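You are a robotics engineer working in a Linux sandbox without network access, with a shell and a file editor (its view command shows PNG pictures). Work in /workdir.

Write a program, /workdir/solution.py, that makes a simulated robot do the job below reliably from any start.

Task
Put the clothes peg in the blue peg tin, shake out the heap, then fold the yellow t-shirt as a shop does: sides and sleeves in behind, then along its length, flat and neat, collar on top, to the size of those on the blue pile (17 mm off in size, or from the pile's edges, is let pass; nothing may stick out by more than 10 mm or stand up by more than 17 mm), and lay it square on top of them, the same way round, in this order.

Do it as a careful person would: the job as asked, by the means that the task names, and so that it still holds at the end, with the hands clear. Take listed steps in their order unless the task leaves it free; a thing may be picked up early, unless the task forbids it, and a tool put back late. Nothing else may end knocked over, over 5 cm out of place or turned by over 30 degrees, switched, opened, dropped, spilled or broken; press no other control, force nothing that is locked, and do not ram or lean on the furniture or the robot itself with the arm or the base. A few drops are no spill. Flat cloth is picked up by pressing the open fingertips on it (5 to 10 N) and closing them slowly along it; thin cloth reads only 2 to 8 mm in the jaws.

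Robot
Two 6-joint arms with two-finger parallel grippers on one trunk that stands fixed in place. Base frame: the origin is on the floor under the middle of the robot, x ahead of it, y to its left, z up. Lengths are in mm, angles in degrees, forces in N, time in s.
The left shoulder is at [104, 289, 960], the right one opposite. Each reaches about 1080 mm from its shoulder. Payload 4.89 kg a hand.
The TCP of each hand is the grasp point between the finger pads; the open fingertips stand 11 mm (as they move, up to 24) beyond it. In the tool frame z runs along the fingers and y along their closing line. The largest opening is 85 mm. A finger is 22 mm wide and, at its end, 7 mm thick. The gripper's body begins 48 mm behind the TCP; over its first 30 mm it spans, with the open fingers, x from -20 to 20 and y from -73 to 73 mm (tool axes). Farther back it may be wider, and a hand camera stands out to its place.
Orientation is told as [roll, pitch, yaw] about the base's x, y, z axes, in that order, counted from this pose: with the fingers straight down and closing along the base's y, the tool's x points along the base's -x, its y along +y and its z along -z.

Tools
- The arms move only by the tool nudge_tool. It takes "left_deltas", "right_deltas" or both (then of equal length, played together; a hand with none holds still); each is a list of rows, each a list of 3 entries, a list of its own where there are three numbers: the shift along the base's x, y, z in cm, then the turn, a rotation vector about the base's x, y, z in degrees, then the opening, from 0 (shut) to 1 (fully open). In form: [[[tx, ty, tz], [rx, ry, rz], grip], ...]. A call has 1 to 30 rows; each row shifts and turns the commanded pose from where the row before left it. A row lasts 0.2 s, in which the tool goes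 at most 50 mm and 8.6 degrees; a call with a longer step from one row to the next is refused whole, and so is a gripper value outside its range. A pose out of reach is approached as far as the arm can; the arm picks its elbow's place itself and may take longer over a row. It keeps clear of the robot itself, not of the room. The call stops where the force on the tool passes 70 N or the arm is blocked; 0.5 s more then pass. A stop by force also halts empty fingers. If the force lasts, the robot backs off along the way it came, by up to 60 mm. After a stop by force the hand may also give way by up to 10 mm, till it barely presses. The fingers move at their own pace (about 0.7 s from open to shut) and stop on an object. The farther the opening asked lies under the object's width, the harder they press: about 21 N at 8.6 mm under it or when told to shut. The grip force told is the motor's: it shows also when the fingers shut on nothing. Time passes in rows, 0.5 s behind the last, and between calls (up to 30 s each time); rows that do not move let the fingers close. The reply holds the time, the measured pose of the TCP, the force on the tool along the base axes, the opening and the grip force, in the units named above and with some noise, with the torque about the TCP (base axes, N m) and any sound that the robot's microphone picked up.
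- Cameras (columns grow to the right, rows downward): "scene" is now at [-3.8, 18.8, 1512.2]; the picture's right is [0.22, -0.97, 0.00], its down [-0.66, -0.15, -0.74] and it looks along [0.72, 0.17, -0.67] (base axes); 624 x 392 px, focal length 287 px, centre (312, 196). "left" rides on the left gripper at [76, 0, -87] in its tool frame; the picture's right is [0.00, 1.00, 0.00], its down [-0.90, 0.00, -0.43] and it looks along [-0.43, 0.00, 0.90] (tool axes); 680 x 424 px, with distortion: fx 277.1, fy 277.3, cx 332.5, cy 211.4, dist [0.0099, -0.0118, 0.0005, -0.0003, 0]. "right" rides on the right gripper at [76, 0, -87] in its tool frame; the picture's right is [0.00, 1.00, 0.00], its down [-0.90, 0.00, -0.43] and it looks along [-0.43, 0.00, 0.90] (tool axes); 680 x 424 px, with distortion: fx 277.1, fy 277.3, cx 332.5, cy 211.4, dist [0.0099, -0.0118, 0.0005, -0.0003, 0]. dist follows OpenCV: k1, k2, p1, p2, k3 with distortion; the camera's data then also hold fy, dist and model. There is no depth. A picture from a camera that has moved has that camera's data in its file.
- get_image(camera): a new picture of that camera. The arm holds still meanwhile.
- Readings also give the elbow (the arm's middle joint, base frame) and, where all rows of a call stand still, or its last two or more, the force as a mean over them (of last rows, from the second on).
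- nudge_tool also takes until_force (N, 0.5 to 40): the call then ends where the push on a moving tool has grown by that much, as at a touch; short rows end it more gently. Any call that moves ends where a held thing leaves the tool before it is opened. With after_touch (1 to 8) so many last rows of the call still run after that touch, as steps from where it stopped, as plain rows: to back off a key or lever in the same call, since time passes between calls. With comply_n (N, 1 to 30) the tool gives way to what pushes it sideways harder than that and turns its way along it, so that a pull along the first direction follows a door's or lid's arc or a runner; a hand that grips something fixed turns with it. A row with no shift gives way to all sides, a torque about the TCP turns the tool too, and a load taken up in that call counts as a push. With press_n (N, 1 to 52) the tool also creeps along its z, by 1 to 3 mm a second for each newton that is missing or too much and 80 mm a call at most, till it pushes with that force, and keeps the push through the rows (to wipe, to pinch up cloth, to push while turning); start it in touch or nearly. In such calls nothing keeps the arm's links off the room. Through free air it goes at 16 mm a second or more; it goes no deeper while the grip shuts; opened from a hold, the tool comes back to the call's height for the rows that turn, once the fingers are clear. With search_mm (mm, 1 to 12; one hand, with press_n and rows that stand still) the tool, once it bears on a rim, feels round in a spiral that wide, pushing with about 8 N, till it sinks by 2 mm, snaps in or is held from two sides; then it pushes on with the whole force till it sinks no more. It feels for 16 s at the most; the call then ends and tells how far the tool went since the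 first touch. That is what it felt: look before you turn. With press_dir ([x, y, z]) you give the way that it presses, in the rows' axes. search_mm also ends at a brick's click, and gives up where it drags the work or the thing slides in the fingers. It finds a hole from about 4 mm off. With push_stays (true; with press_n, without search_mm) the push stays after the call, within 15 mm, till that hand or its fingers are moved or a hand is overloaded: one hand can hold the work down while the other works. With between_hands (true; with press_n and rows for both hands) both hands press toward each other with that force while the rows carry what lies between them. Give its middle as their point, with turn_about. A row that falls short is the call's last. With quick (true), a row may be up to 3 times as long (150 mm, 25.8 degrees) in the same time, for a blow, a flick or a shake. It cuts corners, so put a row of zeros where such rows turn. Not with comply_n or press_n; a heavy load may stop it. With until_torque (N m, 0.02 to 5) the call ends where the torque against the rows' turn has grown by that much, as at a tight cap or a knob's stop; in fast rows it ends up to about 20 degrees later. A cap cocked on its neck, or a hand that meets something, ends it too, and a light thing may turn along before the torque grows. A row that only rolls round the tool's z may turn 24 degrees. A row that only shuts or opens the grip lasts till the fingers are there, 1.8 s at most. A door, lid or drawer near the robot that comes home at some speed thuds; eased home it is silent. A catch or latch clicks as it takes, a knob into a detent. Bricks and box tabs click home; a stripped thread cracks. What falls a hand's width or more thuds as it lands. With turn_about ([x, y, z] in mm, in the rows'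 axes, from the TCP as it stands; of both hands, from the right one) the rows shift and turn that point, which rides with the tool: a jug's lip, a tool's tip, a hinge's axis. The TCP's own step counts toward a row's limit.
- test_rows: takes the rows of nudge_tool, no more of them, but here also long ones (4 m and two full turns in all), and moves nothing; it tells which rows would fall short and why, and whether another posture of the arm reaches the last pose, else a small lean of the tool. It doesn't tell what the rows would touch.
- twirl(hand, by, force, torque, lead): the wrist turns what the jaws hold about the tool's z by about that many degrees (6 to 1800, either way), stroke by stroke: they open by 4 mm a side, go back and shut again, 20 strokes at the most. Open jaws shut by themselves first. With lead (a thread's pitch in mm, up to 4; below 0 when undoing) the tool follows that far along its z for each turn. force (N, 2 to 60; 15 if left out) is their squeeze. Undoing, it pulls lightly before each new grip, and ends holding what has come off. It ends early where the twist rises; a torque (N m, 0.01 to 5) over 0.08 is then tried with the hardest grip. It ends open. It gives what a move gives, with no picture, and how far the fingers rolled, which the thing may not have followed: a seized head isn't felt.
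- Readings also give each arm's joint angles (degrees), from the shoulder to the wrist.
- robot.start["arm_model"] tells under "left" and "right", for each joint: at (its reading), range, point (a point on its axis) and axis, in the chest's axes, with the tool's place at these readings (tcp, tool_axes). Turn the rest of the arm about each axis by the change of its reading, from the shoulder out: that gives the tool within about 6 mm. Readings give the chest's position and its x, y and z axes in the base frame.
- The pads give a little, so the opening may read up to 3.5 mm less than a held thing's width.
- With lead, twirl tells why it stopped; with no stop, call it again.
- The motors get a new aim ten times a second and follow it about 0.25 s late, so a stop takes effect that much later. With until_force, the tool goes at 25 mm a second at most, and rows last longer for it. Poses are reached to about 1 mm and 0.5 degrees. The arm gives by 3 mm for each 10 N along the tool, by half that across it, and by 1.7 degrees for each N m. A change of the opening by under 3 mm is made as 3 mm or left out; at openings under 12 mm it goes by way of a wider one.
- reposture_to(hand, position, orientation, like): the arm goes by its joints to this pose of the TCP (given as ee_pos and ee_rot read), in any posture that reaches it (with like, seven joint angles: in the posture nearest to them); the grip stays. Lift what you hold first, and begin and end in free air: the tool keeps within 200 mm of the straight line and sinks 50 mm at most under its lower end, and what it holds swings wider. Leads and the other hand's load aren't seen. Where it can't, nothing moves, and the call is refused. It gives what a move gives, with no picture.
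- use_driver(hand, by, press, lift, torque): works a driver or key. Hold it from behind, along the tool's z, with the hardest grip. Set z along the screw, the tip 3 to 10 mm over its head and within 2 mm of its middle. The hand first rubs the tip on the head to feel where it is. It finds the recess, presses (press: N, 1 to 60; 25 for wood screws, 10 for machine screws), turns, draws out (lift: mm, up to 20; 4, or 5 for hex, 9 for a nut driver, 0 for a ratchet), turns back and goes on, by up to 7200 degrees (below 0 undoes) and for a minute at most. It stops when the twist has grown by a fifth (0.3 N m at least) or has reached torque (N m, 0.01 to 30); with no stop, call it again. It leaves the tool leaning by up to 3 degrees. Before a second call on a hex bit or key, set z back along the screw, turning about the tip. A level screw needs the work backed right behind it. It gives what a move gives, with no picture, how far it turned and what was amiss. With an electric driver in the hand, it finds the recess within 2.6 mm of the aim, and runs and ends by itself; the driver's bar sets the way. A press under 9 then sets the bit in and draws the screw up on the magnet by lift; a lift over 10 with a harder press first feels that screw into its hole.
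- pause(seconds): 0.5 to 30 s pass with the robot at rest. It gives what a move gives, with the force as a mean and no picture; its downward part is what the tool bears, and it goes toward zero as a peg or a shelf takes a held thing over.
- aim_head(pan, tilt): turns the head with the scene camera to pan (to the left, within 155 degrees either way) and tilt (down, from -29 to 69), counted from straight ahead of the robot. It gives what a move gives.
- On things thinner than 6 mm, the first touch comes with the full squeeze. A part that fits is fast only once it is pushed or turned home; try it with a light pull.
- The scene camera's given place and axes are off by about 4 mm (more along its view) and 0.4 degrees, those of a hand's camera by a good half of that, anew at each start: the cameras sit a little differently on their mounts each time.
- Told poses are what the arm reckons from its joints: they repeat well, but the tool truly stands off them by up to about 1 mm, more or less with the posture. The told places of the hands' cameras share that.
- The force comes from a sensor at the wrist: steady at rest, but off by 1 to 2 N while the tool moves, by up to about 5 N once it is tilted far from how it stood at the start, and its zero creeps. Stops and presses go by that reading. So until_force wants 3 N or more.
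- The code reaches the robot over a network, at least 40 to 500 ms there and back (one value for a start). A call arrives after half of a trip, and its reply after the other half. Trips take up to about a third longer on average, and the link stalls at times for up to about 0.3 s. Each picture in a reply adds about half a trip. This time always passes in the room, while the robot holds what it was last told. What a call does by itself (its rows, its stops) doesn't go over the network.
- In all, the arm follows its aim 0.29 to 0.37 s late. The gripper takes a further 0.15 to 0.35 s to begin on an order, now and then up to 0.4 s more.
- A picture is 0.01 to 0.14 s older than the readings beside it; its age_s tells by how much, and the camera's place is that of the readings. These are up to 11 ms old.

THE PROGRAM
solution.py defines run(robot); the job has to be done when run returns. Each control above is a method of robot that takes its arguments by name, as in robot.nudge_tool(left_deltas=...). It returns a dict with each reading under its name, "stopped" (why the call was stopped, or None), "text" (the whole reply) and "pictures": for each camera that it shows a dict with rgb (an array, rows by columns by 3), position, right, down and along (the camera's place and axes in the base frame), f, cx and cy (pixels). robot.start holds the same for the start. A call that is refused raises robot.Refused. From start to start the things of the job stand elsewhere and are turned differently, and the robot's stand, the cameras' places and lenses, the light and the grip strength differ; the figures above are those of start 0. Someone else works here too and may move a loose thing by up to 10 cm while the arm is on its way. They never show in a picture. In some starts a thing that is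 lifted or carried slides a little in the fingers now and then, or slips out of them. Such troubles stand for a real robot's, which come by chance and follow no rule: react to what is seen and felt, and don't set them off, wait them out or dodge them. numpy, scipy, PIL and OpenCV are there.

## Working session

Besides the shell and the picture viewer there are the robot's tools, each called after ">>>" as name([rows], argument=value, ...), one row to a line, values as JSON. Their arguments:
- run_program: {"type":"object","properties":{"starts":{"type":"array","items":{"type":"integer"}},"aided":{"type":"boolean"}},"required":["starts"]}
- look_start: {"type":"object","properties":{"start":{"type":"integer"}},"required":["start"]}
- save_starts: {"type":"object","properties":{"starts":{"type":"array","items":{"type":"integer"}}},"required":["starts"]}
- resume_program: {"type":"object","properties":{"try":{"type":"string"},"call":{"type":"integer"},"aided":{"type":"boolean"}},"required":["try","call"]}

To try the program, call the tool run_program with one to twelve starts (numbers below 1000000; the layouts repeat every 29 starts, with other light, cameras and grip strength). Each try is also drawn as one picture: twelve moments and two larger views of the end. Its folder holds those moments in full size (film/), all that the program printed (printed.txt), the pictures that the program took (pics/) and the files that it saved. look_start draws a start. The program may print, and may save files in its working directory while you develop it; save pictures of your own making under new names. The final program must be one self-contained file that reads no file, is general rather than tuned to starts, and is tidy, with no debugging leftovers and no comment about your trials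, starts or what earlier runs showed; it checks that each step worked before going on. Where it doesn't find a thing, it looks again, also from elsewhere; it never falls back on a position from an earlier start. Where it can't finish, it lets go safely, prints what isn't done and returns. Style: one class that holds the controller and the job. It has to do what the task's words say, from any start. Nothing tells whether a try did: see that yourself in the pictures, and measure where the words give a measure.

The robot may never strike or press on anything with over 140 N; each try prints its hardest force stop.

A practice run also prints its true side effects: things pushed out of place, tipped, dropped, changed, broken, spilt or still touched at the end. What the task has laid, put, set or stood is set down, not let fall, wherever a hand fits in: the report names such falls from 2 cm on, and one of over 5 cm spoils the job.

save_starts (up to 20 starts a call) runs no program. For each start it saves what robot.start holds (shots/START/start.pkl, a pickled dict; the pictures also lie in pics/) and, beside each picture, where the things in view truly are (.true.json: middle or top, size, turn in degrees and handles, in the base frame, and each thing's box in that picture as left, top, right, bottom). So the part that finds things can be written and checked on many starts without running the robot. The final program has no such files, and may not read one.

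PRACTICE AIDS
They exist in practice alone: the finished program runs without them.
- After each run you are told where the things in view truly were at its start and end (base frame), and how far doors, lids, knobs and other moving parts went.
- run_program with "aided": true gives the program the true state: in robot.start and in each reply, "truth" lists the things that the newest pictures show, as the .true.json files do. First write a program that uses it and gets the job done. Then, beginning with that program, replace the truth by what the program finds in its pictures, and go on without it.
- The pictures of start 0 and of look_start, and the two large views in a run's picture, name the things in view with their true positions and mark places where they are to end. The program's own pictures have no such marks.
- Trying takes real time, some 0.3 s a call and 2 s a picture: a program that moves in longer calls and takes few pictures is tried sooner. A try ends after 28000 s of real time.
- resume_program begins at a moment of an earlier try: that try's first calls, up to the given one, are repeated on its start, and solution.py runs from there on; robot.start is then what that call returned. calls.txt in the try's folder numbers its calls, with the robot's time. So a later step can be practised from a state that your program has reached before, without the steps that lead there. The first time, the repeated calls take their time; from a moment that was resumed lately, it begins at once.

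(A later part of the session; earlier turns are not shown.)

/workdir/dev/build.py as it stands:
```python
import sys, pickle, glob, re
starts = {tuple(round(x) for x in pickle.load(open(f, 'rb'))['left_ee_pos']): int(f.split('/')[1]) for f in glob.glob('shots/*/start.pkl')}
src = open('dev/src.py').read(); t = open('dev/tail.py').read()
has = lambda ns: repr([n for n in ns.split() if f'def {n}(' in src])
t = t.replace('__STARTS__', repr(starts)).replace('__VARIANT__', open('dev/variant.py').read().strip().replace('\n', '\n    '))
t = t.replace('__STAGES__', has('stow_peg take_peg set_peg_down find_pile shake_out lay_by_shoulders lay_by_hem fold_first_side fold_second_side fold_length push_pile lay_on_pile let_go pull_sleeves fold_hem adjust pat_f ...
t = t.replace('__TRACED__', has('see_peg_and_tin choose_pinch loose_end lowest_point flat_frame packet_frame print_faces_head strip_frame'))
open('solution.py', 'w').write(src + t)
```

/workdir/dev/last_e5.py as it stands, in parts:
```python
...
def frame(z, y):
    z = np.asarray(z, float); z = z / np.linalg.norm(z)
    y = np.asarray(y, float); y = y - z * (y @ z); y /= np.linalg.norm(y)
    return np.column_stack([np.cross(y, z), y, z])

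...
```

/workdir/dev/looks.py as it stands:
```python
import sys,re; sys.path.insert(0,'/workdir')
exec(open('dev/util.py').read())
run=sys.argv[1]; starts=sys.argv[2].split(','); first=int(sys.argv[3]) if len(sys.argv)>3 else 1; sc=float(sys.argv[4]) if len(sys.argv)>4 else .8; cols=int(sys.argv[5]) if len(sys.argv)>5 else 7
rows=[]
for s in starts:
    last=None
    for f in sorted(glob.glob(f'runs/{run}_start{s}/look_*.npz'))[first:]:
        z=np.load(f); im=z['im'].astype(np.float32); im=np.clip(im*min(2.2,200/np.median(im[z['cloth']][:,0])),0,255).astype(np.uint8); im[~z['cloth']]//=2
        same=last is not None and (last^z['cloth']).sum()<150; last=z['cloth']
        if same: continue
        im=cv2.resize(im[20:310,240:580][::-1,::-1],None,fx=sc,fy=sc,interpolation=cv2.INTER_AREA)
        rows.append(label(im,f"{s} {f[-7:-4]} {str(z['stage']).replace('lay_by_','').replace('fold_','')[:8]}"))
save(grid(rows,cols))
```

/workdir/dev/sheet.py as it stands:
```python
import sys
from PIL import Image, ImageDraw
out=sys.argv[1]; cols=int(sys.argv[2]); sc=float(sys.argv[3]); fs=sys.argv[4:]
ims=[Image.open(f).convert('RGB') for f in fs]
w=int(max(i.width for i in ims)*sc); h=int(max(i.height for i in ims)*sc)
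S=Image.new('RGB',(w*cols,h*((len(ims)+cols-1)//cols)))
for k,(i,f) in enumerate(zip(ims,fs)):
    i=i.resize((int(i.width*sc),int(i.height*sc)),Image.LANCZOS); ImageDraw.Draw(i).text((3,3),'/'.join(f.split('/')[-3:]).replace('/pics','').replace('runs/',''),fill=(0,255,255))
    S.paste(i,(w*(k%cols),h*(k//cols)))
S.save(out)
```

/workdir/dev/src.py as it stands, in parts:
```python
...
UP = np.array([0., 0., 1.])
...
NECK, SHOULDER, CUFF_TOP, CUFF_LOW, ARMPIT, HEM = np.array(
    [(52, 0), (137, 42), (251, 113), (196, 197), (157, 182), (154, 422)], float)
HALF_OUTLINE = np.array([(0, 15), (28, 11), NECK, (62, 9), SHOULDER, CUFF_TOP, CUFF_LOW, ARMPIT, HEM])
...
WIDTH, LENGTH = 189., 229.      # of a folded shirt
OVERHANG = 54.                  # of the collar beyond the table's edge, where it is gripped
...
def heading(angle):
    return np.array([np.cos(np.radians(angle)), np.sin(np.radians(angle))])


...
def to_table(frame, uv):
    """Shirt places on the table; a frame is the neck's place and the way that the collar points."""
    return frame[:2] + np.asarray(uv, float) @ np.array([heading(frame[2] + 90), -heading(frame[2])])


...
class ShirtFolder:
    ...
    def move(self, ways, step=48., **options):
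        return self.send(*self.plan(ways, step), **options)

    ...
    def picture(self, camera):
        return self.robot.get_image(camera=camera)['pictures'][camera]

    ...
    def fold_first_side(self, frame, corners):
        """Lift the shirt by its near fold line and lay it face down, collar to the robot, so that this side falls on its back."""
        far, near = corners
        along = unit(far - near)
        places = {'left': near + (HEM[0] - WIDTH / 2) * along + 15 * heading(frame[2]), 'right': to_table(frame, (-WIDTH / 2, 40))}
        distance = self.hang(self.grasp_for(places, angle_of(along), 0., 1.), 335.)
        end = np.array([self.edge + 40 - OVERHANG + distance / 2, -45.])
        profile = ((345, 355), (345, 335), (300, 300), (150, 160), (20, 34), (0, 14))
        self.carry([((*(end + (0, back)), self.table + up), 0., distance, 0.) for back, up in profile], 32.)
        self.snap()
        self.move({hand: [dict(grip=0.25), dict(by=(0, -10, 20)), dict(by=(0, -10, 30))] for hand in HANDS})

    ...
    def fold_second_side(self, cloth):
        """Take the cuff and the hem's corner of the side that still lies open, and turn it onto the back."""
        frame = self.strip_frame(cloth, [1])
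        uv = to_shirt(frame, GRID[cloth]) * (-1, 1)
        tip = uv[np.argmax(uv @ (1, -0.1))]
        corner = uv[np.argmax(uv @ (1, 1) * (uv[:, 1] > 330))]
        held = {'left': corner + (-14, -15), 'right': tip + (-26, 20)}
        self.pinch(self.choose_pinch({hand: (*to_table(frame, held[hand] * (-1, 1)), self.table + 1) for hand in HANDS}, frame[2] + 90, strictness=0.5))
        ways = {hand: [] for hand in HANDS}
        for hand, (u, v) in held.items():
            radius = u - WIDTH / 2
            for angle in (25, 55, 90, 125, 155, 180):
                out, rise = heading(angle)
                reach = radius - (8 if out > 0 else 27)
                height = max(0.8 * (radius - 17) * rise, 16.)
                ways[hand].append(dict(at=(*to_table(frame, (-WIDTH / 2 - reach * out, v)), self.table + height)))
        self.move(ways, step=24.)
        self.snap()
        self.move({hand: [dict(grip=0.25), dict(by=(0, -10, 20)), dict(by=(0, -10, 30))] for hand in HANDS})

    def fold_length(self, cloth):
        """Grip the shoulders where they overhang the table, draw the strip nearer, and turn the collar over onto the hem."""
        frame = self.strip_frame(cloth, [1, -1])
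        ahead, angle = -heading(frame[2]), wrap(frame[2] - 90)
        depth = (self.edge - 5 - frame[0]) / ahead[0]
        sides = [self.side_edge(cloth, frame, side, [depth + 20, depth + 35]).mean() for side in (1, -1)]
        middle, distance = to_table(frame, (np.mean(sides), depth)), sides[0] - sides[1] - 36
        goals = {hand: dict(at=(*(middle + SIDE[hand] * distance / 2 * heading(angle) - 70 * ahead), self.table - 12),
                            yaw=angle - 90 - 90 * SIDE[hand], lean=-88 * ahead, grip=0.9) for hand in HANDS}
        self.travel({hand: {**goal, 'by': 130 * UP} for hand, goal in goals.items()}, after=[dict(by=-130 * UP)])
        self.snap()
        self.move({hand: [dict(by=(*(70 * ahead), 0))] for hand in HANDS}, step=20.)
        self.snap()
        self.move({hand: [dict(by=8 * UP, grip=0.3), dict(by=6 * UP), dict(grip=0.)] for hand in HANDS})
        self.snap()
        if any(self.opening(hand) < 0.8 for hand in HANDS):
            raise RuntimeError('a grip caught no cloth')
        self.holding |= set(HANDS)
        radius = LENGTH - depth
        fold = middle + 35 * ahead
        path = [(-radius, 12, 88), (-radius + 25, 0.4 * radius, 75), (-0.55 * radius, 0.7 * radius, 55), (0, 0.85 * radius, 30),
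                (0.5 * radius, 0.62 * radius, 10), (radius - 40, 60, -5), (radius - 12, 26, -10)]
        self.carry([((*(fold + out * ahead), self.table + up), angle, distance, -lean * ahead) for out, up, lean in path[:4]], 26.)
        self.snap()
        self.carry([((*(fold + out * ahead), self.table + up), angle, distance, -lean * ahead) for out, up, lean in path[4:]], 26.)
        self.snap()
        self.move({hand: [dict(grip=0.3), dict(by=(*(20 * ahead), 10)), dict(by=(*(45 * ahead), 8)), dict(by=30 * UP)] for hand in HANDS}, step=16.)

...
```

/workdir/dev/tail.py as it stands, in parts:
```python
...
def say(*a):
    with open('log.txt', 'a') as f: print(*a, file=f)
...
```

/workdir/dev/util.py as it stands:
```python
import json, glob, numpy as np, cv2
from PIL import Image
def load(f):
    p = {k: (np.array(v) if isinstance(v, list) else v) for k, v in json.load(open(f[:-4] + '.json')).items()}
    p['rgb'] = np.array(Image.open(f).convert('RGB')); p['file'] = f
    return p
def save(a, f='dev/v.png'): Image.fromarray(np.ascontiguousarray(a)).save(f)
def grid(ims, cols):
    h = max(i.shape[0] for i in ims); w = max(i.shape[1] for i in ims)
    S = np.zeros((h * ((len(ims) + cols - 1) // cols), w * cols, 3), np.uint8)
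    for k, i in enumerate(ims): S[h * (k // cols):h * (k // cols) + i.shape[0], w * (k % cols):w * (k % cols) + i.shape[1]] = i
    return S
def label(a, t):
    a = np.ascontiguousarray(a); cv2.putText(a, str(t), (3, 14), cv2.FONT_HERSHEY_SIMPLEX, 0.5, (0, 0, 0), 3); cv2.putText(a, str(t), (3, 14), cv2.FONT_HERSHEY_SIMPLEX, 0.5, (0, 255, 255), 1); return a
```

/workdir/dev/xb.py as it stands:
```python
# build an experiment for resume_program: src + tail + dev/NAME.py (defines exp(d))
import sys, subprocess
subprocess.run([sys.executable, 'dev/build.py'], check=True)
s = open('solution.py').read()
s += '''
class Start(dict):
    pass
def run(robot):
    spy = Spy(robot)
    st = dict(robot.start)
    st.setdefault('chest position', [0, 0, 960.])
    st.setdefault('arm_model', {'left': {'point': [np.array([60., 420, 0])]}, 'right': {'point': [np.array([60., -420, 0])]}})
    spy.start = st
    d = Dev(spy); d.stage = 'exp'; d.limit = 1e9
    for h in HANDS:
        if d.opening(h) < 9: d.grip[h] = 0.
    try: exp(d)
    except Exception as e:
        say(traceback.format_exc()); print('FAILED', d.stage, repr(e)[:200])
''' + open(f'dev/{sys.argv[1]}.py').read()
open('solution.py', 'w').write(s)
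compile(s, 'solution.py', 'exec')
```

View /workdir/dev/v.png

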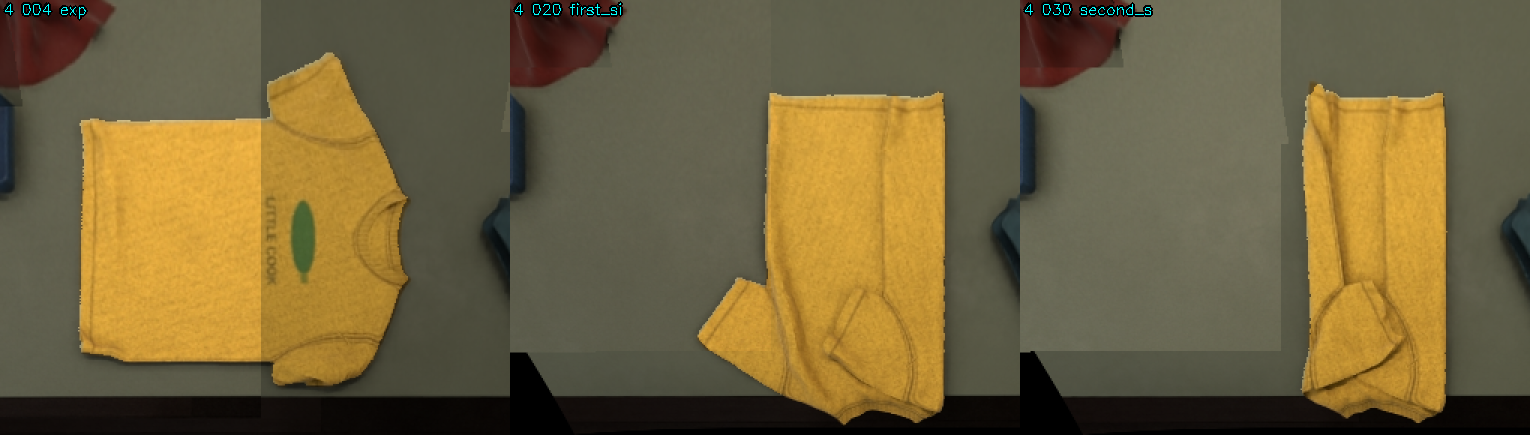

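```bash
cd /workdir; python - <<'EOF'
s = open('dev/src.py').read()
s = s.replace("(157, 182), (154, 422)]", "(157, 182), (154, 430)]")
s = s.replace("(HEM[0] - WIDTH / 2) * along + 15 * heading(frame[2]), 'right': to_table(frame, (-WIDTH / 2, 40))}", "(HEM[0] - WIDTH / 2 - 7) * along + 15 * heading(frame[2]), 'right': to_table(frame, (-WIDTH / 2 - 7, 42))}")
s = s.replace("self.edge + 40 - OVERHANG + distance / 2", "self.edge + 28 - OVERHANG + distance / 2")
s = s.replace("((345, 355), (345, 335), (300, 300), (150, 160), (20, 34), (0, 14))", "((360, 355), (360, 337), (312, 304), (155, 165), (22, 34), (0, 14))")
s = s.replace("lean=-88 * ahead, grip=0.9)", "lean=-72 * ahead, grip=0.9)")
s = s.replace("[(-radius, 12, 88), (-radius + 25, 0.4 * radius, 75)", "[(-radius, 12, 72), (-radius + 25, 0.4 * radius, 70)")
s = s.replace("""            radius = u - WIDTH / 2
""", """            line = WIDTH / 2 + 10
            radius = u - line
""").replace("reach = radius - (8 if out > 0 else 27)", "reach = radius - (0 if out > 0 else 8)").replace("(-WIDTH / 2 - reach * out, v)", "(-line - reach * out, v)").replace("0.8 * (radius - 17) * rise", "0.8 * radius * rise")
open('dev/src.py', 'w').write(s)
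EOF
python dev/xb.py x3; python dev/mock.py 2>&1 | grep -v Warn; python dev/sheet.py dev/v.png 3 0.75 runs/018_start4/pics/{148_scene,149_left,150_right,159_scene,160_left,161_right}.png
```

```text
  cv2.fillPoly(im, [np.round(np.c_[project(p, P)] * 16).astype(np.int32)], c, shift=4)
FAILED lay_on_pile ValueError('a place is out of reach')
0 sim 185 calls 100 cpu 2.7
1 sim 256 calls 136 cpu 3.9
2 sim 229 calls 120 cpu 3.5
3 sim 222 calls 120 cpu 3.2
```

View /workdir/dev/v.png

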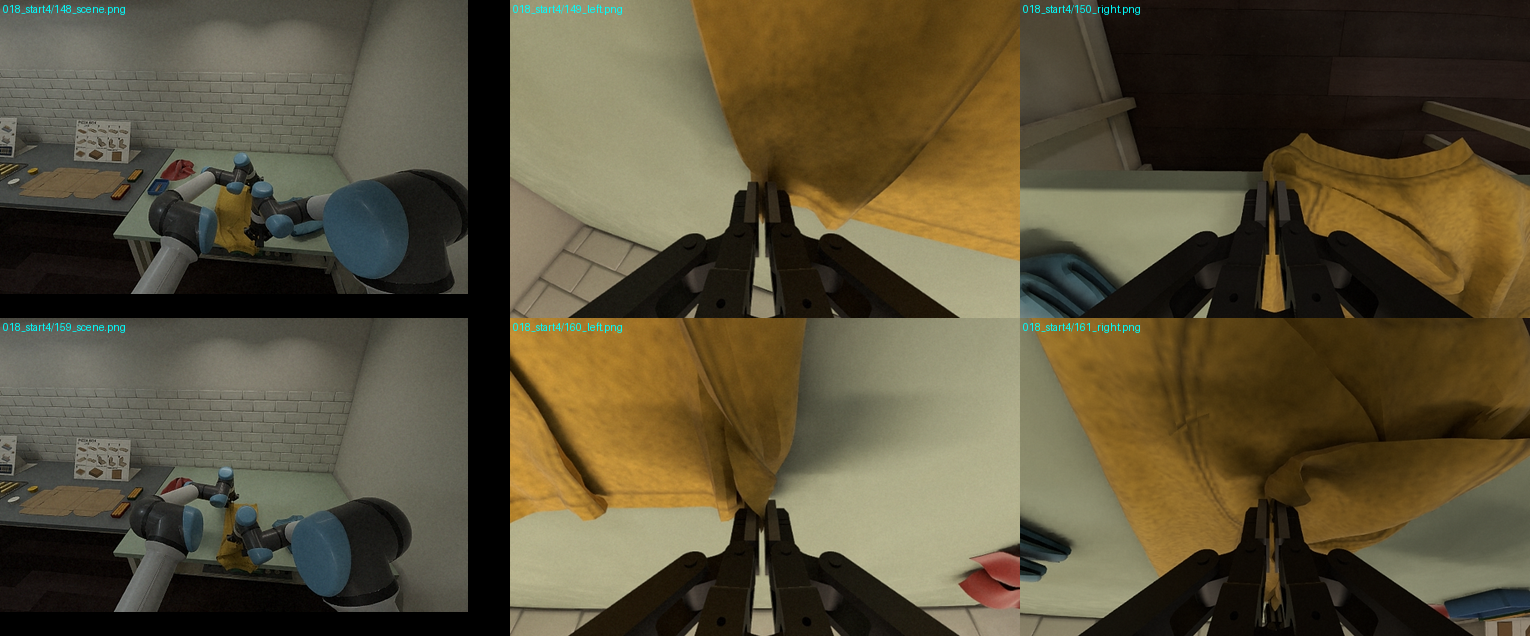

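>>> resume_program(try="016_start4", call=102, aided=true)

```text
start 4: the program ran to its end; ended at 344 s after 43 calls; force stops 0; side effects: cook tee is still touched; picture: runs/019_start4/film.png
truly, at the start (base frame, mm): clothes peg middle [878.0, 439.0, 745.0], turned -75.0 degrees; peg tin top [920.0, 540.0, 744.0], turned -90.0 degrees; yellow t-shirt middle [813.0, 54.0, 772.0], its own corners (two of the hem, then the upper outer ends) [[734.0, 50.0, 741.0], [806.0, 59.0, 741.0], [862.0, -44.0, 741.0], [758.0, 131.0, 741.0]], the middle of its top edge [897.0, 32.0, 745.0], 20% lying open; folded blue t-shirt middle [768.0, -245.0, 771.0], turned -65.0 degrees; folded blue t-shirt middle [775.0, -239.0, 750.0], turned -67.0 degrees
truly, at the end (base frame, mm): clothes peg middle [917.0, 542.0, 749.0], turned -90.0 degrees; peg tin top [920.0, 540.0, 744.0], turned -90.0 degrees; yellow t-shirt middle [632.0, 47.0, 748.0], its own corners (two of the hem, then the upper outer ends) [[847.0, 83.0, 757.0], [854.0, 5.0, 744.0], [537.0, 86.0, 745.0], [537.0, 18.0, 759.0]], the middle of its top edge [465.0, 41.0, 734.0], 52% lying open; folded blue t-shirt middle [775.0, -239.0, 750.0], turned -67.0 degrees; folded blue t-shirt middle [768.0, -245.0, 771.0], turned -65.0 degrees
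FAILED fold_length ValueError('a move was cut short: out of reach')
```

```bash
cd /workdir; cat > dev/lg.sh <<'EOF'
#!/bin/bash
grep -v "^  File\|^    [a-z~^]*[.~^( ]*[~^]\|^    try\|^    return\|^    raise\|^    self\.\|^    if \|^    d\.\|^$" runs/$1*/log.txt | sed 's/ real=[0-9]*//; s/ stop=None//; s/ \[\] / /' | cut -c1-${2:-330}
EOF
chmod +x dev/lg.sh; dev/lg.sh 019 | tail -n +14; ls runs/019_start4/pics/*.png | xargs -n1 basename | tr '\n' ' '; python dev/looks.py 019 4 1 1.5 3
```

```text
n=12 t=293.9 rows=[30, 30] L [952.2, 200.4, 1005.5] F[-1.5, 0.4, 0.3] o=2.1 R [573.4, 197.7, 1006.4] F[0.7, 0.0, -1.2] o=3.6 
n=13 t=297.8 rows=[14, 14] L [947.7, -41.1, 774.2] F[-0.5, 0.0, 1.0] o=2.1 R [571.5, -45.7, 776.5] F[0.8, 0.4, -0.3] o=3.6 
    TRUTH 15 {'camera': 'left'} {'corners': [[546.0, -44.0, 751.0], [971.0, -48.0, 751.0], [942.0, 202.0, 746.0], [632.0, 247.0, 745.0]], 'top_z': 772.0, 'own_corners': [[946.0, 192.0, 742.0], [958.0, 11.0, 747.0], [637.0, 79.0, 764.0], [655.0, 252.0, 741.0]], 'lies_open': 0.72, 'neck': [551.0, 33.0, 713.0]}
n=17 t=301.5 rows=[3, 3] L [946.9, -60.5, 823.9] F[-0.4, 0.6, 1.0] o=21.2 R [571.1, -65.5, 826.1] F[0.3, 0.5, -0.2] o=21.6 
n=18 t=304.8 rows=[11, 11] L [777.2, 220.4, 1092.4] F[-1.0, 0.4, 0.3] o=85.3 R [676.9, -0.9, 1091.7] F[-0.3, -0.2, -0.8] o=85.3 
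    TRUTH 19 {'camera': 'left'} {'corners': [[623.0, 238.0, 745.0], [550.0, -51.0, 746.0], [969.0, -56.0, 747.0], [941.0, 202.0, 745.0]], 'top_z': 770.0, 'own_corners': [[945.0, 192.0, 742.0], [955.0, 11.0, 744.0], [638.0, 81.0, 763.0], [655.0, 252.0, 741.0]], 'lies_open': 0.72, 'neck': [555.0, 34.0, 707.0]}
== fold_second_side ['#'] {}
    strip_frame -> [536.0, 30.3, 181.0]
    choose_pinch -> {'left': [932.2, 191.9, 742.3, 1.0, -8.0, -0.1], 'right': [690.9, 240.5, 744.1, 1.0, -20.0, -0.3]}
n=21 t=309.1 rows=[11, 11] L [929.2, 192.1, 765.5] F[-0.4, 0.2, 0.8] o=34.4 R [681.6, 240.0, 767.0] F[-0.6, -0.1, 2.8] o=34.0 
n=22 t=315.3 rows=[3, 3] ['press_n', 'press_dir'] L [929.1, 191.5, 766.0] F[-0.9, -0.9, 6.7] o=2.3 R [682.3, 239.1, 768.0] F[-0.5, -1.1, 7.1] o=4.4 
n=23 t=318.9 rows=[13, 13] L [921.0, 99.0, 776.9] F[-0.3, -0.2, 0.6] o=2.3 R [677.0, 42.8, 776.1] F[0.2, 0.3, 0.2] o=2.3 
    TRUTH 25 {'camera': 'left'} {'corners': [[577.0, 140.0, 736.0], [550.0, -43.0, 744.0], [968.0, -44.0, 747.0], [954.0, 127.0, 747.0]], 'top_z': 782.0, 'own_corners': [[937.0, 100.0, 753.0], [951.0, 21.0, 744.0], [643.0, 82.0, 754.0], [650.0, 68.0, 767.0]], 'lies_open': 0.51, 'neck': [559.0, 41.0, 703.0]}
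n=27 t=322.5 rows=[3, 3] L [920.8, 80.5, 826.7] F[-0.7, 0.7, -0.2] o=21.6 R [677.5, 22.8, 825.5] F[0.1, 0.3, -0.8] o=21.6 
n=28 t=325.9 rows=[8, 8] L [777.1, 220.7, 1091.3] F[0.1, 0.6, 0.0] o=85.3 R [676.8, -0.1, 1091.5] F[-0.3, -0.1, -0.6] o=85.3 
    TRUTH 29 {'camera': 'left'} {'corners': [[574.0, 140.0, 732.0], [550.0, -43.0, 744.0], [968.0, -44.0, 747.0], [955.0, 130.0, 744.0]], 'top_z': 781.0, 'own_corners': [[941.0, 104.0, 756.0], [952.0, 21.0, 744.0], [640.0, 87.0, 755.0], [641.0, 24.0, 775.0]], 'lies_open': 0.51, 'neck': [561.0, 40.0, 702.0]}
== fold_length ['#'] {}
    strip_frame -> [532.3, 36.1, 181.2]
n=31 t=331.4 rows=[18, 18] L [497.6, 122.8, 733.2] F[-1.5, 0.6, 4.1] o=77.3 R [502.9, -38.0, 736.8] F[-0.8, -1.2, -0.7] o=76.4 
n=35 t=335.4 rows=[4, 4] L [568.0, 124.4, 732.7] F[-1.1, 0.6, 3.9] o=77.3 R [572.2, -35.4, 736.5] F[-0.7, -1.3, -1.5] o=76.4 
n=39 t=340.1 rows=[3, 3] L [567.6, 124.3, 748.2] F[-3.9, 1.1, 8.7] o=6.1 R [570.1, -35.7, 753.1] F[-6.2, 1.0, 1.9] o=4.0 
    TRUTH 41 {'camera': 'left'} {'corners': [[573.0, 141.0, 746.0], [555.0, -48.0, 760.0], [965.0, -47.0, 747.0], [956.0, 129.0, 744.0]], 'top_z': 782.0, 'own_corners': [[941.0, 101.0, 757.0], [950.0, 19.0, 744.0], [634.0, 89.0, 754.0], [634.0, 22.0, 770.0]], 'lies_open': 0.52, 'neck': [562.0, 45.0, 731.0]}
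n=43 t=343.6 rows=[16, 16] L [468.6, 120.9, 754.0] F[-1.5, 0.7, 3.4] o=5.2 R [472.6, -38.4, 758.4] F[-0.6, -0.7, -1.6] o=3.6 left hand out of reach, approached as far as the arm can: row 5 (row 5: joint 4 at its end (1 is at the shoulder); short by 12.0 mm and 1.0 degrees) | right hand out of reach, approached as far as the
    LAG left 191
    LAG right 192
   ERROR fold_length a move was cut short: out of reach
Traceback (most recent call last):
RuntimeError: a move was cut short: out of reach
During handling of the above exception, another exception occurred:
Traceback (most recent call last):
ValueError: a move was cut short: out of reach
136_left.png 137_right.png 149_scene.png 150_left.png 151_right.png 154_left.png 155_right.png 160_scene.png 161_left.png 162_right.png 165_left.png 166_right.png 168_scene.png 169_left.png 170_right.png 172_scene.png 173_left.png 174_right.png 176_scene.png 177_left.png 178_right.png 
```

View /workdir/dev/v.png

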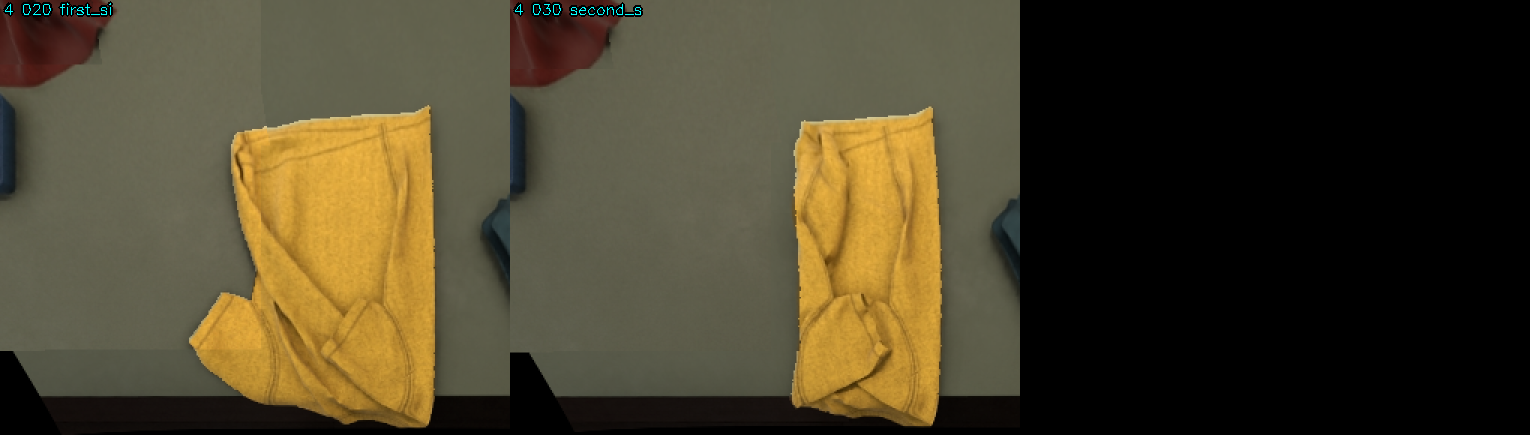

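```bash
cd /workdir; dev/lg.sh 019 | sed -n 6,13p; python dev/sheet.py dev/v.png 3 0.75 runs/019_start4/pics/{150_left,151_right,161_left,169_left,170_right,173_left,174_right,177_left,178_right}.png
```

```text
    choose_pinch -> {'left': [702.8, 394.0, 741.0, 90.1, -0.0, 0.0], 'right': [699.0, 15.1, 741.0, 90.1, -0.0, 0.0]}
n=5 t=271.6 rows=[15, 15] L [703.5, 394.1, 766.5] F[0.0, 0.1, 0.6] o=33.6 R [699.8, 16.5, 765.7] F[0.0, 0.1, 0.3] o=34.4 
n=6 t=277.9 rows=[3, 3] ['press_n', 'press_dir'] L [703.6, 394.3, 766.3] F[-0.3, 0.3, 6.7] o=2.7 R [700.2, 16.7, 766.1] F[0.4, -0.1, 7.1] o=4.0 
n=7 t=280.9 rows=[10, 10] L [776.3, 320.1, 1136.6] F[-0.8, 0.6, 1.2] o=2.1 R [774.6, -44.9, 1136.8] F[-0.6, -0.2, -1.2] o=3.6 
n=8 t=282.0 rows=[1, 1] L [775.7, 325.9, 1136.8] F[-0.9, 0.9, 0.9] o=2.1 R [773.7, -51.7, 1136.5] F[-0.4, -0.4, -1.1] o=3.6 
n=9 t=283.1 rows=[1, 1] L [776.3, 331.1, 1136.7] F[-0.8, -0.2, 1.8] o=2.1 R [774.3, -57.7, 1136.1] F[-0.5, 0.4, -1.1] o=3.6 
n=10 t=284.3 rows=[1, 1] L [776.7, 337.2, 1136.7] F[-1.1, -1.4, 2.1] o=2.1 R [773.8, -63.5, 1136.2] F[-0.2, 1.0, -0.8] o=3.6 
n=11 t=286.7 rows=[7, 7] ['quick'] L [775.9, 334.3, 1136.7] F[-1.9, 0.1, 1.2] o=2.1 R [773.9, -60.3, 1136.2] F[-0.8, -0.2, -1.3] o=3.6 
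```

View /workdir/dev/v.png

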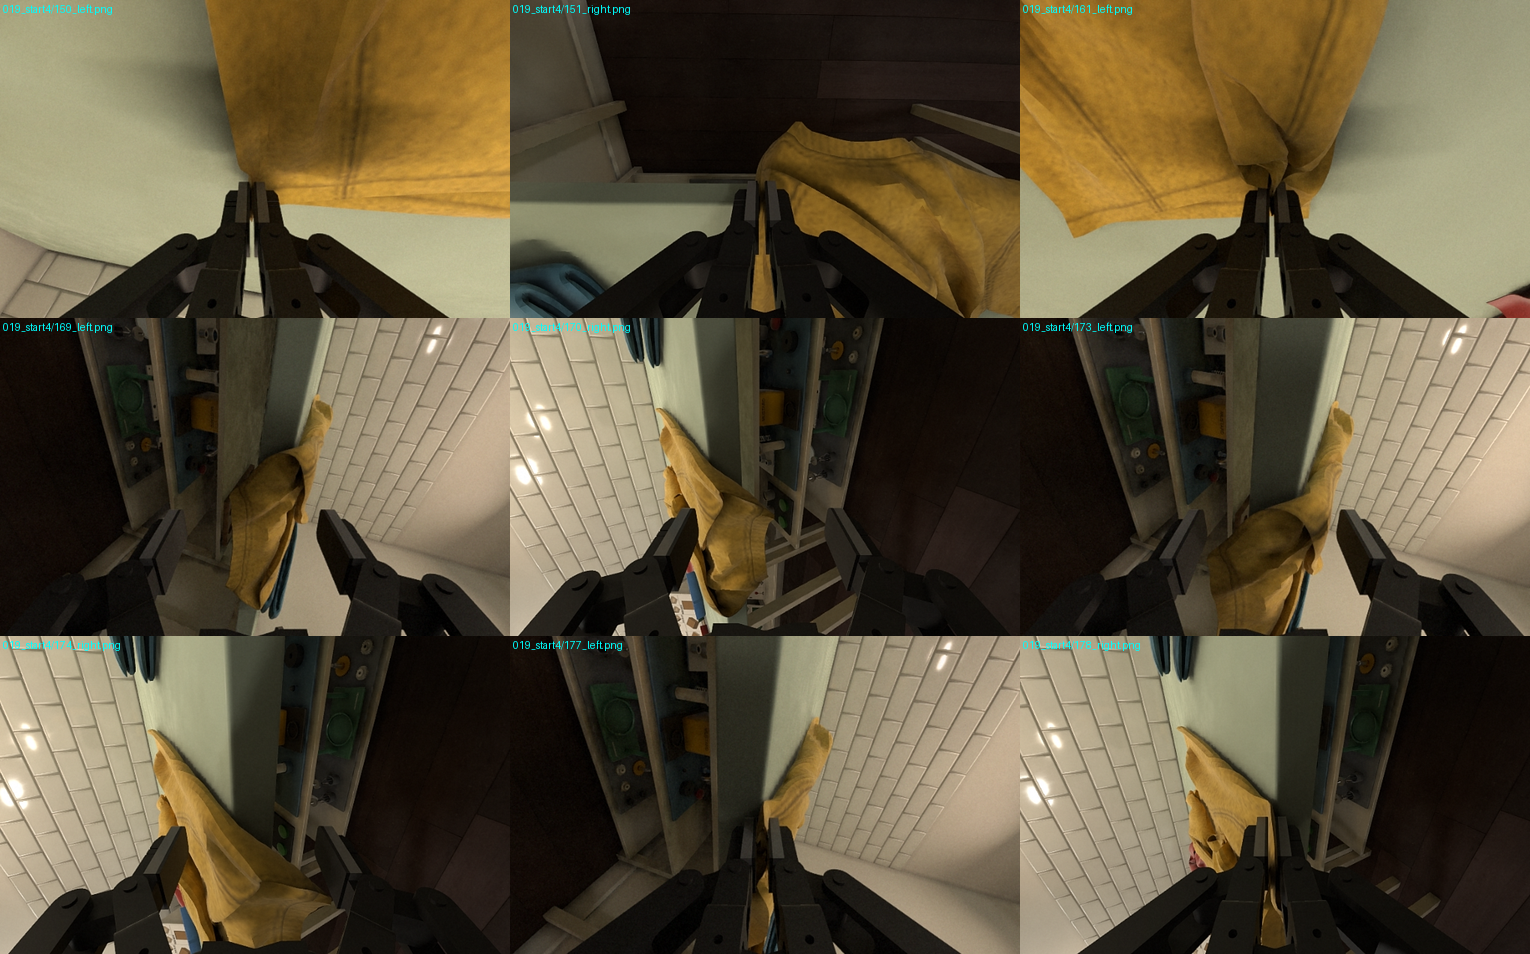

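```bash
cd /workdir; cat > dev/t12.py <<'EOF'
import glob, re, ast, numpy as np
rows = []
for f in sorted(glob.glob('runs/01[1-9]*/log.txt') + glob.glob('runs/0[2-9]*/log.txt')):
    L = open(f).read().split('\n'); pose = None; stage = ''; t0 = 0
    for i, l in enumerate(L):
        if l.startswith('== '): stage = l.split()[1]
        if 'choose_pinch -> {' in l: pose = ast.literal_eval(l.split('-> ')[1])
        m = re.match(r'n=(\d+) t=([\d.]+)', l)
        if m:
            t = float(m[2])
            if 'press_n' in l and pose:
                o = dict(zip(('left', 'right'), map(float, re.findall(r'o=([\d.]+)', l))))
                rows.append((f[5:-8], stage, round(t - t0, 1), {h[0]: (round(np.hypot(*pose[h][4:])), o[h]) for h in pose}))
            t0 = t
fast = [r for r in rows if r[2] < 4]
print(len(rows), len(fast))
for r in fast[:30]: print(r)
print('slow with big leans')
for r in rows:
    if r[2] >= 4 and min(v[0] for v in r[3].values()) > 12: print(r)
o = np.array([v[1] for r in rows if r[2] >= 4 and r[1] != 'shake_out' for v in r[3].values()]); print(np.unique(o, return_counts=True))
o = np.array([v[1] for r in rows if r[2] < 4 and r[1] != 'shake_out' for v in r[3].values()]); print(np.unique(o, return_counts=True))
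EOF
python dev/t12.py
```

```text
217 98
('011_start0', 'lay_by_shoulders', 2.2, {'l': (0, 3.3), 'r': (0, 4.8)})
('011_start1', 'shake_out', 2.0, {'r': (0, 2.5)})
('011_start1', 'shake_out', 3.3, {'l': (0, 2.8)})
('011_start11', 'shake_out', 1.9, {'r': (12, 2.3)})
('011_start11', 'shake_out', 2.9, {'l': (0, 3.3)})
('011_start11', 'shake_out', 3.0, {'l': (0, 4.3)})
('011_start15', 'shake_out', 2.3, {'r': (12, 3.2)})
('011_start15', 'shake_out', 2.7, {'r': (0, 4.8)})
('011_start15', 'shake_out', 3.8, {'l': (0, 3.6)})
('011_start15', 'lay_by_shoulders', 2.3, {'l': (0, 2.8), 'r': (12, 3.2)})
('011_start2', 'shake_out', 2.9, {'r': (0, 3.6)})
('011_start2', 'shake_out', 1.9, {'l': (0, 2.1)})
('011_start21', 'shake_out', 1.9, {'r': (12, 2.4)})
('011_start3', 'shake_out', 3.1, {'r': (0, 3.2)})
('011_start3', 'shake_out', 2.3, {'r': (0, 3.6)})
('011_start3', 'lay_by_shoulders', 2.8, {'l': (0, 2.0), 'r': (0, 7.2)})
('011_start3', 'shake_out', 2.2, {'l': (0, 2.8)})
('011_start3', 'lay_by_shoulders', 3.4, {'l': (0, 6.4), 'r': (0, 6.0)})
('011_start5', 'shake_out', 2.1, {'l': (0, 2.4)})
('011_start5', 'lay_by_shoulders', 3.5, {'l': (0, 3.3), 'r': (28, 2.4)})
('011_start5', 'shake_out', 2.1, {'l': (16, 2.4)})
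('011_start6', 'shake_out', 2.7, {'l': (0, 4.7)})
('011_start6', 'shake_out', 1.2, {'r': (0, 33.2)})
('011_start8', 'shake_out', 1.9, {'l': (0, 2.4)})
('011_start8', 'lay_by_shoulders', 2.0, {'l': (0, 2.8), 'r': (16, 3.2)})
('011_start8', 'shake_out', 3.7, {'l': (0, 3.2)})
('012_start0', 'lay_by_shoulders', 3.0, {'l': (0, 3.6), 'r': (36, 3.6)})
('012_start0', 'shake_out', 3.7, {'l': (0, 4.5)})
('012_start0', 'lay_by_shoulders', 3.2, {'l': (0, 3.6), 'r': (36, 3.3)})
('012_start0', 'shake_out', 2.6, {'l': (0, 6.9)})
slow with big leans
('011_start8', 'shake_out', 6.2, {'r': (28, 4.0)})
('013_start3', 'lay_by_hem', 6.5, {'l': (16, 3.6), 'r': (24, 6.0)})
('013_start5', 'shake_out', 6.3, {'r': (20, 3.9)})
('014_start2', '', 6.1, {'l': (16, 4.4)})
(array([0. , 1.6, 2.3, 2.5, 2.6, 2.7, 2.8, 2.9, 3.1, 3.2, 3.3, 3.5, 3.6,
       3.8, 3.9, 4. , 4.4, 4.5, 4.7, 4.8, 5. , 5.1, 5.2, 5.3, 5.5, 5.6,
       5.8, 6. , 6.1, 6.3, 6.4, 6.7, 6.8, 6.9, 7. , 7.1, 7.2, 7.3, 7.5,
       7.6]), array([ 3,  1,  2,  4,  1,  4,  2,  2,  3,  9,  1,  2, 11,  3,  6, 11, 14,
        2,  1,  8,  1,  1,  4,  2,  2,  2,  1,  9,  1,  5,  2,  4,  1,  1,
        1,  1,  1,  2,  1,  2]))
(array([2. , 2.1, 2.3, 2.4, 2.7, 2.8, 2.9, 3.1, 3.2, 3.3, 3.5, 3.6, 3.9,
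       4. , 4.5, 4.8, 5. , 5.5, 6. , 6.4, 6.9, 7.2]), array([ 2,  2,  1,  1,  4,  8,  1,  4, 12,  6,  2, 11,  1,  2,  2,  4,  1,
        1,  1,  1,  2,  1]))
```

```bash
cd /workdir; cat > dev/x5.py <<'EOF'
def exp(d):
    d.move({'right': [dict(at=(640, -150, 1100))]})
    trials = [(705, 15, .4, 0), (905, 15, .7, 0), (805, 15, .4, 1), (755, 26, .4, 0), (855, 26, .7, 1), (705, 26, .7, 0), (905, 26, .4, 1), (805, 26, .7, 0),
              (742, 20, .7, 1), (842, 20, .4, 0), (692, 20, .7, 1), (892, 20, .4, 1)]
    for x, inset, grip, slow in trials:
        say('TRIAL', x, inset, grip, slow)
        d.move({'left': [dict(at=(x, 409 - inset, 790), yaw=-90., lean=(0., 0.), grip=grip), dict(by=-35 * UP), dict(by=-10 * UP), dict(by=-(4 + 5 * (grip - .4) / .3) * UP)]})
        closing = [dict(grip=g) for g in np.arange(grip - .07, .14, -.07)] if slow else []
        d.move({'left': [{}, {}] + closing + [dict(grip=0.)]}, press_n=7., press_dir=[0., 0., -1.])
        d.move({'left': [dict(by=(0, -8, 25)), dict(by=(0, -25, 25), lean=(0., 7.))]})
        d.picture('left')
        d.move({'left': [dict(by=(0, 25, -25), lean=(0., 0.)), dict(by=(0, 9, -17)), dict(grip=grip), dict(by=30 * UP)]})
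EOF
python dev/xb.py x5
```

```text
(no output)
```

>>> resume_program(try="016_start4", call=102)

```text
start 4: the program ran to its end; ended at 419 s after 61 calls; force stops 0; side effects: none; picture: runs/020_start4/film.png
truly, at the start (base frame, mm): clothes peg middle [878.0, 439.0, 745.0], turned -75.0 degrees; peg tin top [920.0, 540.0, 744.0], turned -90.0 degrees; yellow t-shirt middle [813.0, 54.0, 772.0], its own corners (two of the hem, then the upper outer ends) [[734.0, 50.0, 741.0], [806.0, 59.0, 741.0], [862.0, -44.0, 741.0], [758.0, 131.0, 741.0]], the middle of its top edge [897.0, 32.0, 745.0], 20% lying open; folded blue t-shirt middle [768.0, -245.0, 771.0], turned -65.0 degrees; folded blue t-shirt middle [775.0, -239.0, 750.0], turned -67.0 degrees
truly, at the end (base frame, mm): clothes peg middle [917.0, 542.0, 749.0], turned -90.0 degrees; yellow t-shirt middle [799.0, 199.0, 745.0], its own corners (two of the hem, then the upper outer ends) [[910.0, 430.0, 742.0], [701.0, 402.0, 741.0], [621.0, 124.0, 741.0], [1036.0, 95.0, 748.0]], the middle of its top edge [798.0, -2.0, 742.0], 88% lying open; blue peg tin middle [920.0, 540.0, 755.0], turned -90.0 degrees; red napkin middle [1131.0, 476.0, 758.0], its own corners [[1149.0, 469.0, 748.0], [1183.0, 395.0, 750.0], [1109.0, 361.0, 741.0], [1029.0, 578.0, 741.0]], 33% lying open; folded blue t-shirt middle [768.0, -245.0, 771.0], turned -65.0 degrees; folded blue t-shirt middle [775.0, -239.0, 750.0], turned -67.0 degrees
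```

```bash
cd /workdir; dev/lg.sh 020 110 | grep -A3 TRIAL | grep -v "^--" | awk 'NR%4==1||NR%4==3||NR%4==0'; python dev/sheet.py dev/v.png 4 0.55 runs/020_start4/pics/*left.png
```

```text
TRIAL 705 15 0.4 0
n=3 t=272.8 rows=[3] ['press_n', 'press_dir'] L [705.0, 394.9, 766.2] F[-0.9, 1.0, 7.3] o=2.7 R [637.4, -149.3
n=4 t=274.1 rows=[2] L [705.0, 364.6, 813.6] F[0.0, 1.3, -0.6] o=2.7 R [637.7, -149.2, 1123.9] F[0.1, -0.3, -0
TRIAL 905 15 0.7 0
n=8 t=285.8 rows=[3] ['press_n', 'press_dir'] L [905.1, 393.0, 765.8] F[-1.7, 0.7, 8.1] o=5.7 R [637.4, -149.3
n=9 t=287.0 rows=[2] L [904.4, 363.8, 812.0] F[-0.5, 0.5, -1.3] o=5.7 R [637.7, -149.3, 1123.9] F[0.3, -0.3, -
TRIAL 805 15 0.4 1
n=13 t=300.3 rows=[6] ['press_n', 'press_dir'] L [804.8, 394.9, 766.1] F[0.2, 0.2, 6.6] o=5.2 R [637.5, -149.3
n=14 t=302.2 rows=[2] L [804.2, 364.8, 812.6] F[-0.1, 0.3, 0.1] o=3.6 R [637.6, -149.2, 1124.0] F[-0.2, 0.6, -
TRIAL 755 26 0.4 0
n=18 t=309.6 rows=[3] ['press_n', 'press_dir'] L [755.2, 382.7, 766.0] F[-0.6, 0.3, 6.7] o=2.3 R [637.4, -149.
n=19 t=310.9 rows=[2] L [753.8, 352.7, 812.3] F[-0.2, 0.2, -0.2] o=2.3 R [637.7, -149.2, 1123.9] F[-0.1, -0.1,
TRIAL 855 26 0.7 1
n=23 t=322.1 rows=[10] ['press_n', 'press_dir'] L [854.8, 382.6, 766.0] F[-0.8, 0.2, 6.3] o=3.6 R [637.4, -149
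n=24 t=323.4 rows=[2] L [854.2, 353.4, 812.2] F[-0.3, 1.6, -0.8] o=3.6 R [637.8, -149.1, 1123.9] F[0.3, -0.1, 
TRIAL 705 26 0.7 0
n=28 t=332.7 rows=[3] ['press_n', 'press_dir'] L [705.4, 384.0, 765.9] F[-0.6, 0.2, 8.6] o=4.4 R [637.7, -149.
n=29 t=334.0 rows=[2] L [704.0, 353.8, 812.7] F[0.0, 0.9, -0.4] o=4.4 R [638.0, -149.0, 1123.9] F[-0.5, 0.4, -
TRIAL 905 26 0.4 1
n=33 t=347.3 rows=[6] ['press_n', 'press_dir'] L [904.0, 382.3, 765.9] F[0.6, -0.7, 7.0] o=4.4 R [637.7, -149.
n=34 t=348.6 rows=[2] L [903.6, 352.4, 812.0] F[-0.7, 1.2, -0.9] o=4.0 R [638.0, -149.2, 1123.9] F[0.2, -0.1, 
TRIAL 805 26 0.7 0
n=38 t=360.4 rows=[3] ['press_n', 'press_dir'] L [804.6, 383.4, 766.1] F[0.8, 0.6, 7.6] o=5.2 R [637.6, -149.2
n=39 t=361.8 rows=[2] L [803.9, 353.6, 812.6] F[-0.6, 0.4, -0.5] o=4.8 R [637.9, -149.2, 1123.9] F[0.0, 0.2, -
TRIAL 742 20 0.7 1
n=43 t=376.2 rows=[10] ['press_n', 'press_dir'] L [742.0, 389.2, 766.7] F[0.2, 0.8, 7.1] o=6.1 R [637.7, -149.
n=44 t=378.1 rows=[2] L [741.3, 358.9, 814.2] F[-0.3, 0.8, -1.2] o=4.0 R [637.9, -149.0, 1123.9] F[0.4, -0.3, 
TRIAL 842 20 0.4 0
n=48 t=385.2 rows=[3] ['press_n', 'press_dir'] L [841.6, 388.5, 766.0] F[-2.2, -0.1, 7.5] o=3.6 R [637.6, -149
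n=49 t=386.6 rows=[2] L [841.3, 358.2, 812.3] F[-0.1, 0.5, -0.7] o=3.6 R [637.9, -149.2, 1123.9] F[0.6, 0.2, -
TRIAL 692 20 0.7 1
n=53 t=399.7 rows=[10] ['press_n', 'press_dir'] L [692.2, 389.8, 768.1] F[0.2, 0.4, 6.7] o=6.1 R [637.7, -149.
n=54 t=401.6 rows=[2] L [691.7, 359.0, 814.1] F[0.1, 0.6, 0.1] o=2.7 R [637.8, -149.2, 1124.0] F[0.1, 0.4, -0.
TRIAL 892 20 0.4 1
n=58 t=414.4 rows=[6] ['press_n', 'press_dir'] L [891.5, 388.0, 766.0] F[0.4, 1.0, 6.4] o=4.8 R [637.7, -149.2
n=59 t=416.3 rows=[2] L [891.0, 357.8, 812.2] F[-0.6, -0.2, -0.9] o=3.1 R [637.9, -149.3, 1123.9] F[0.1, 0.5, 
```

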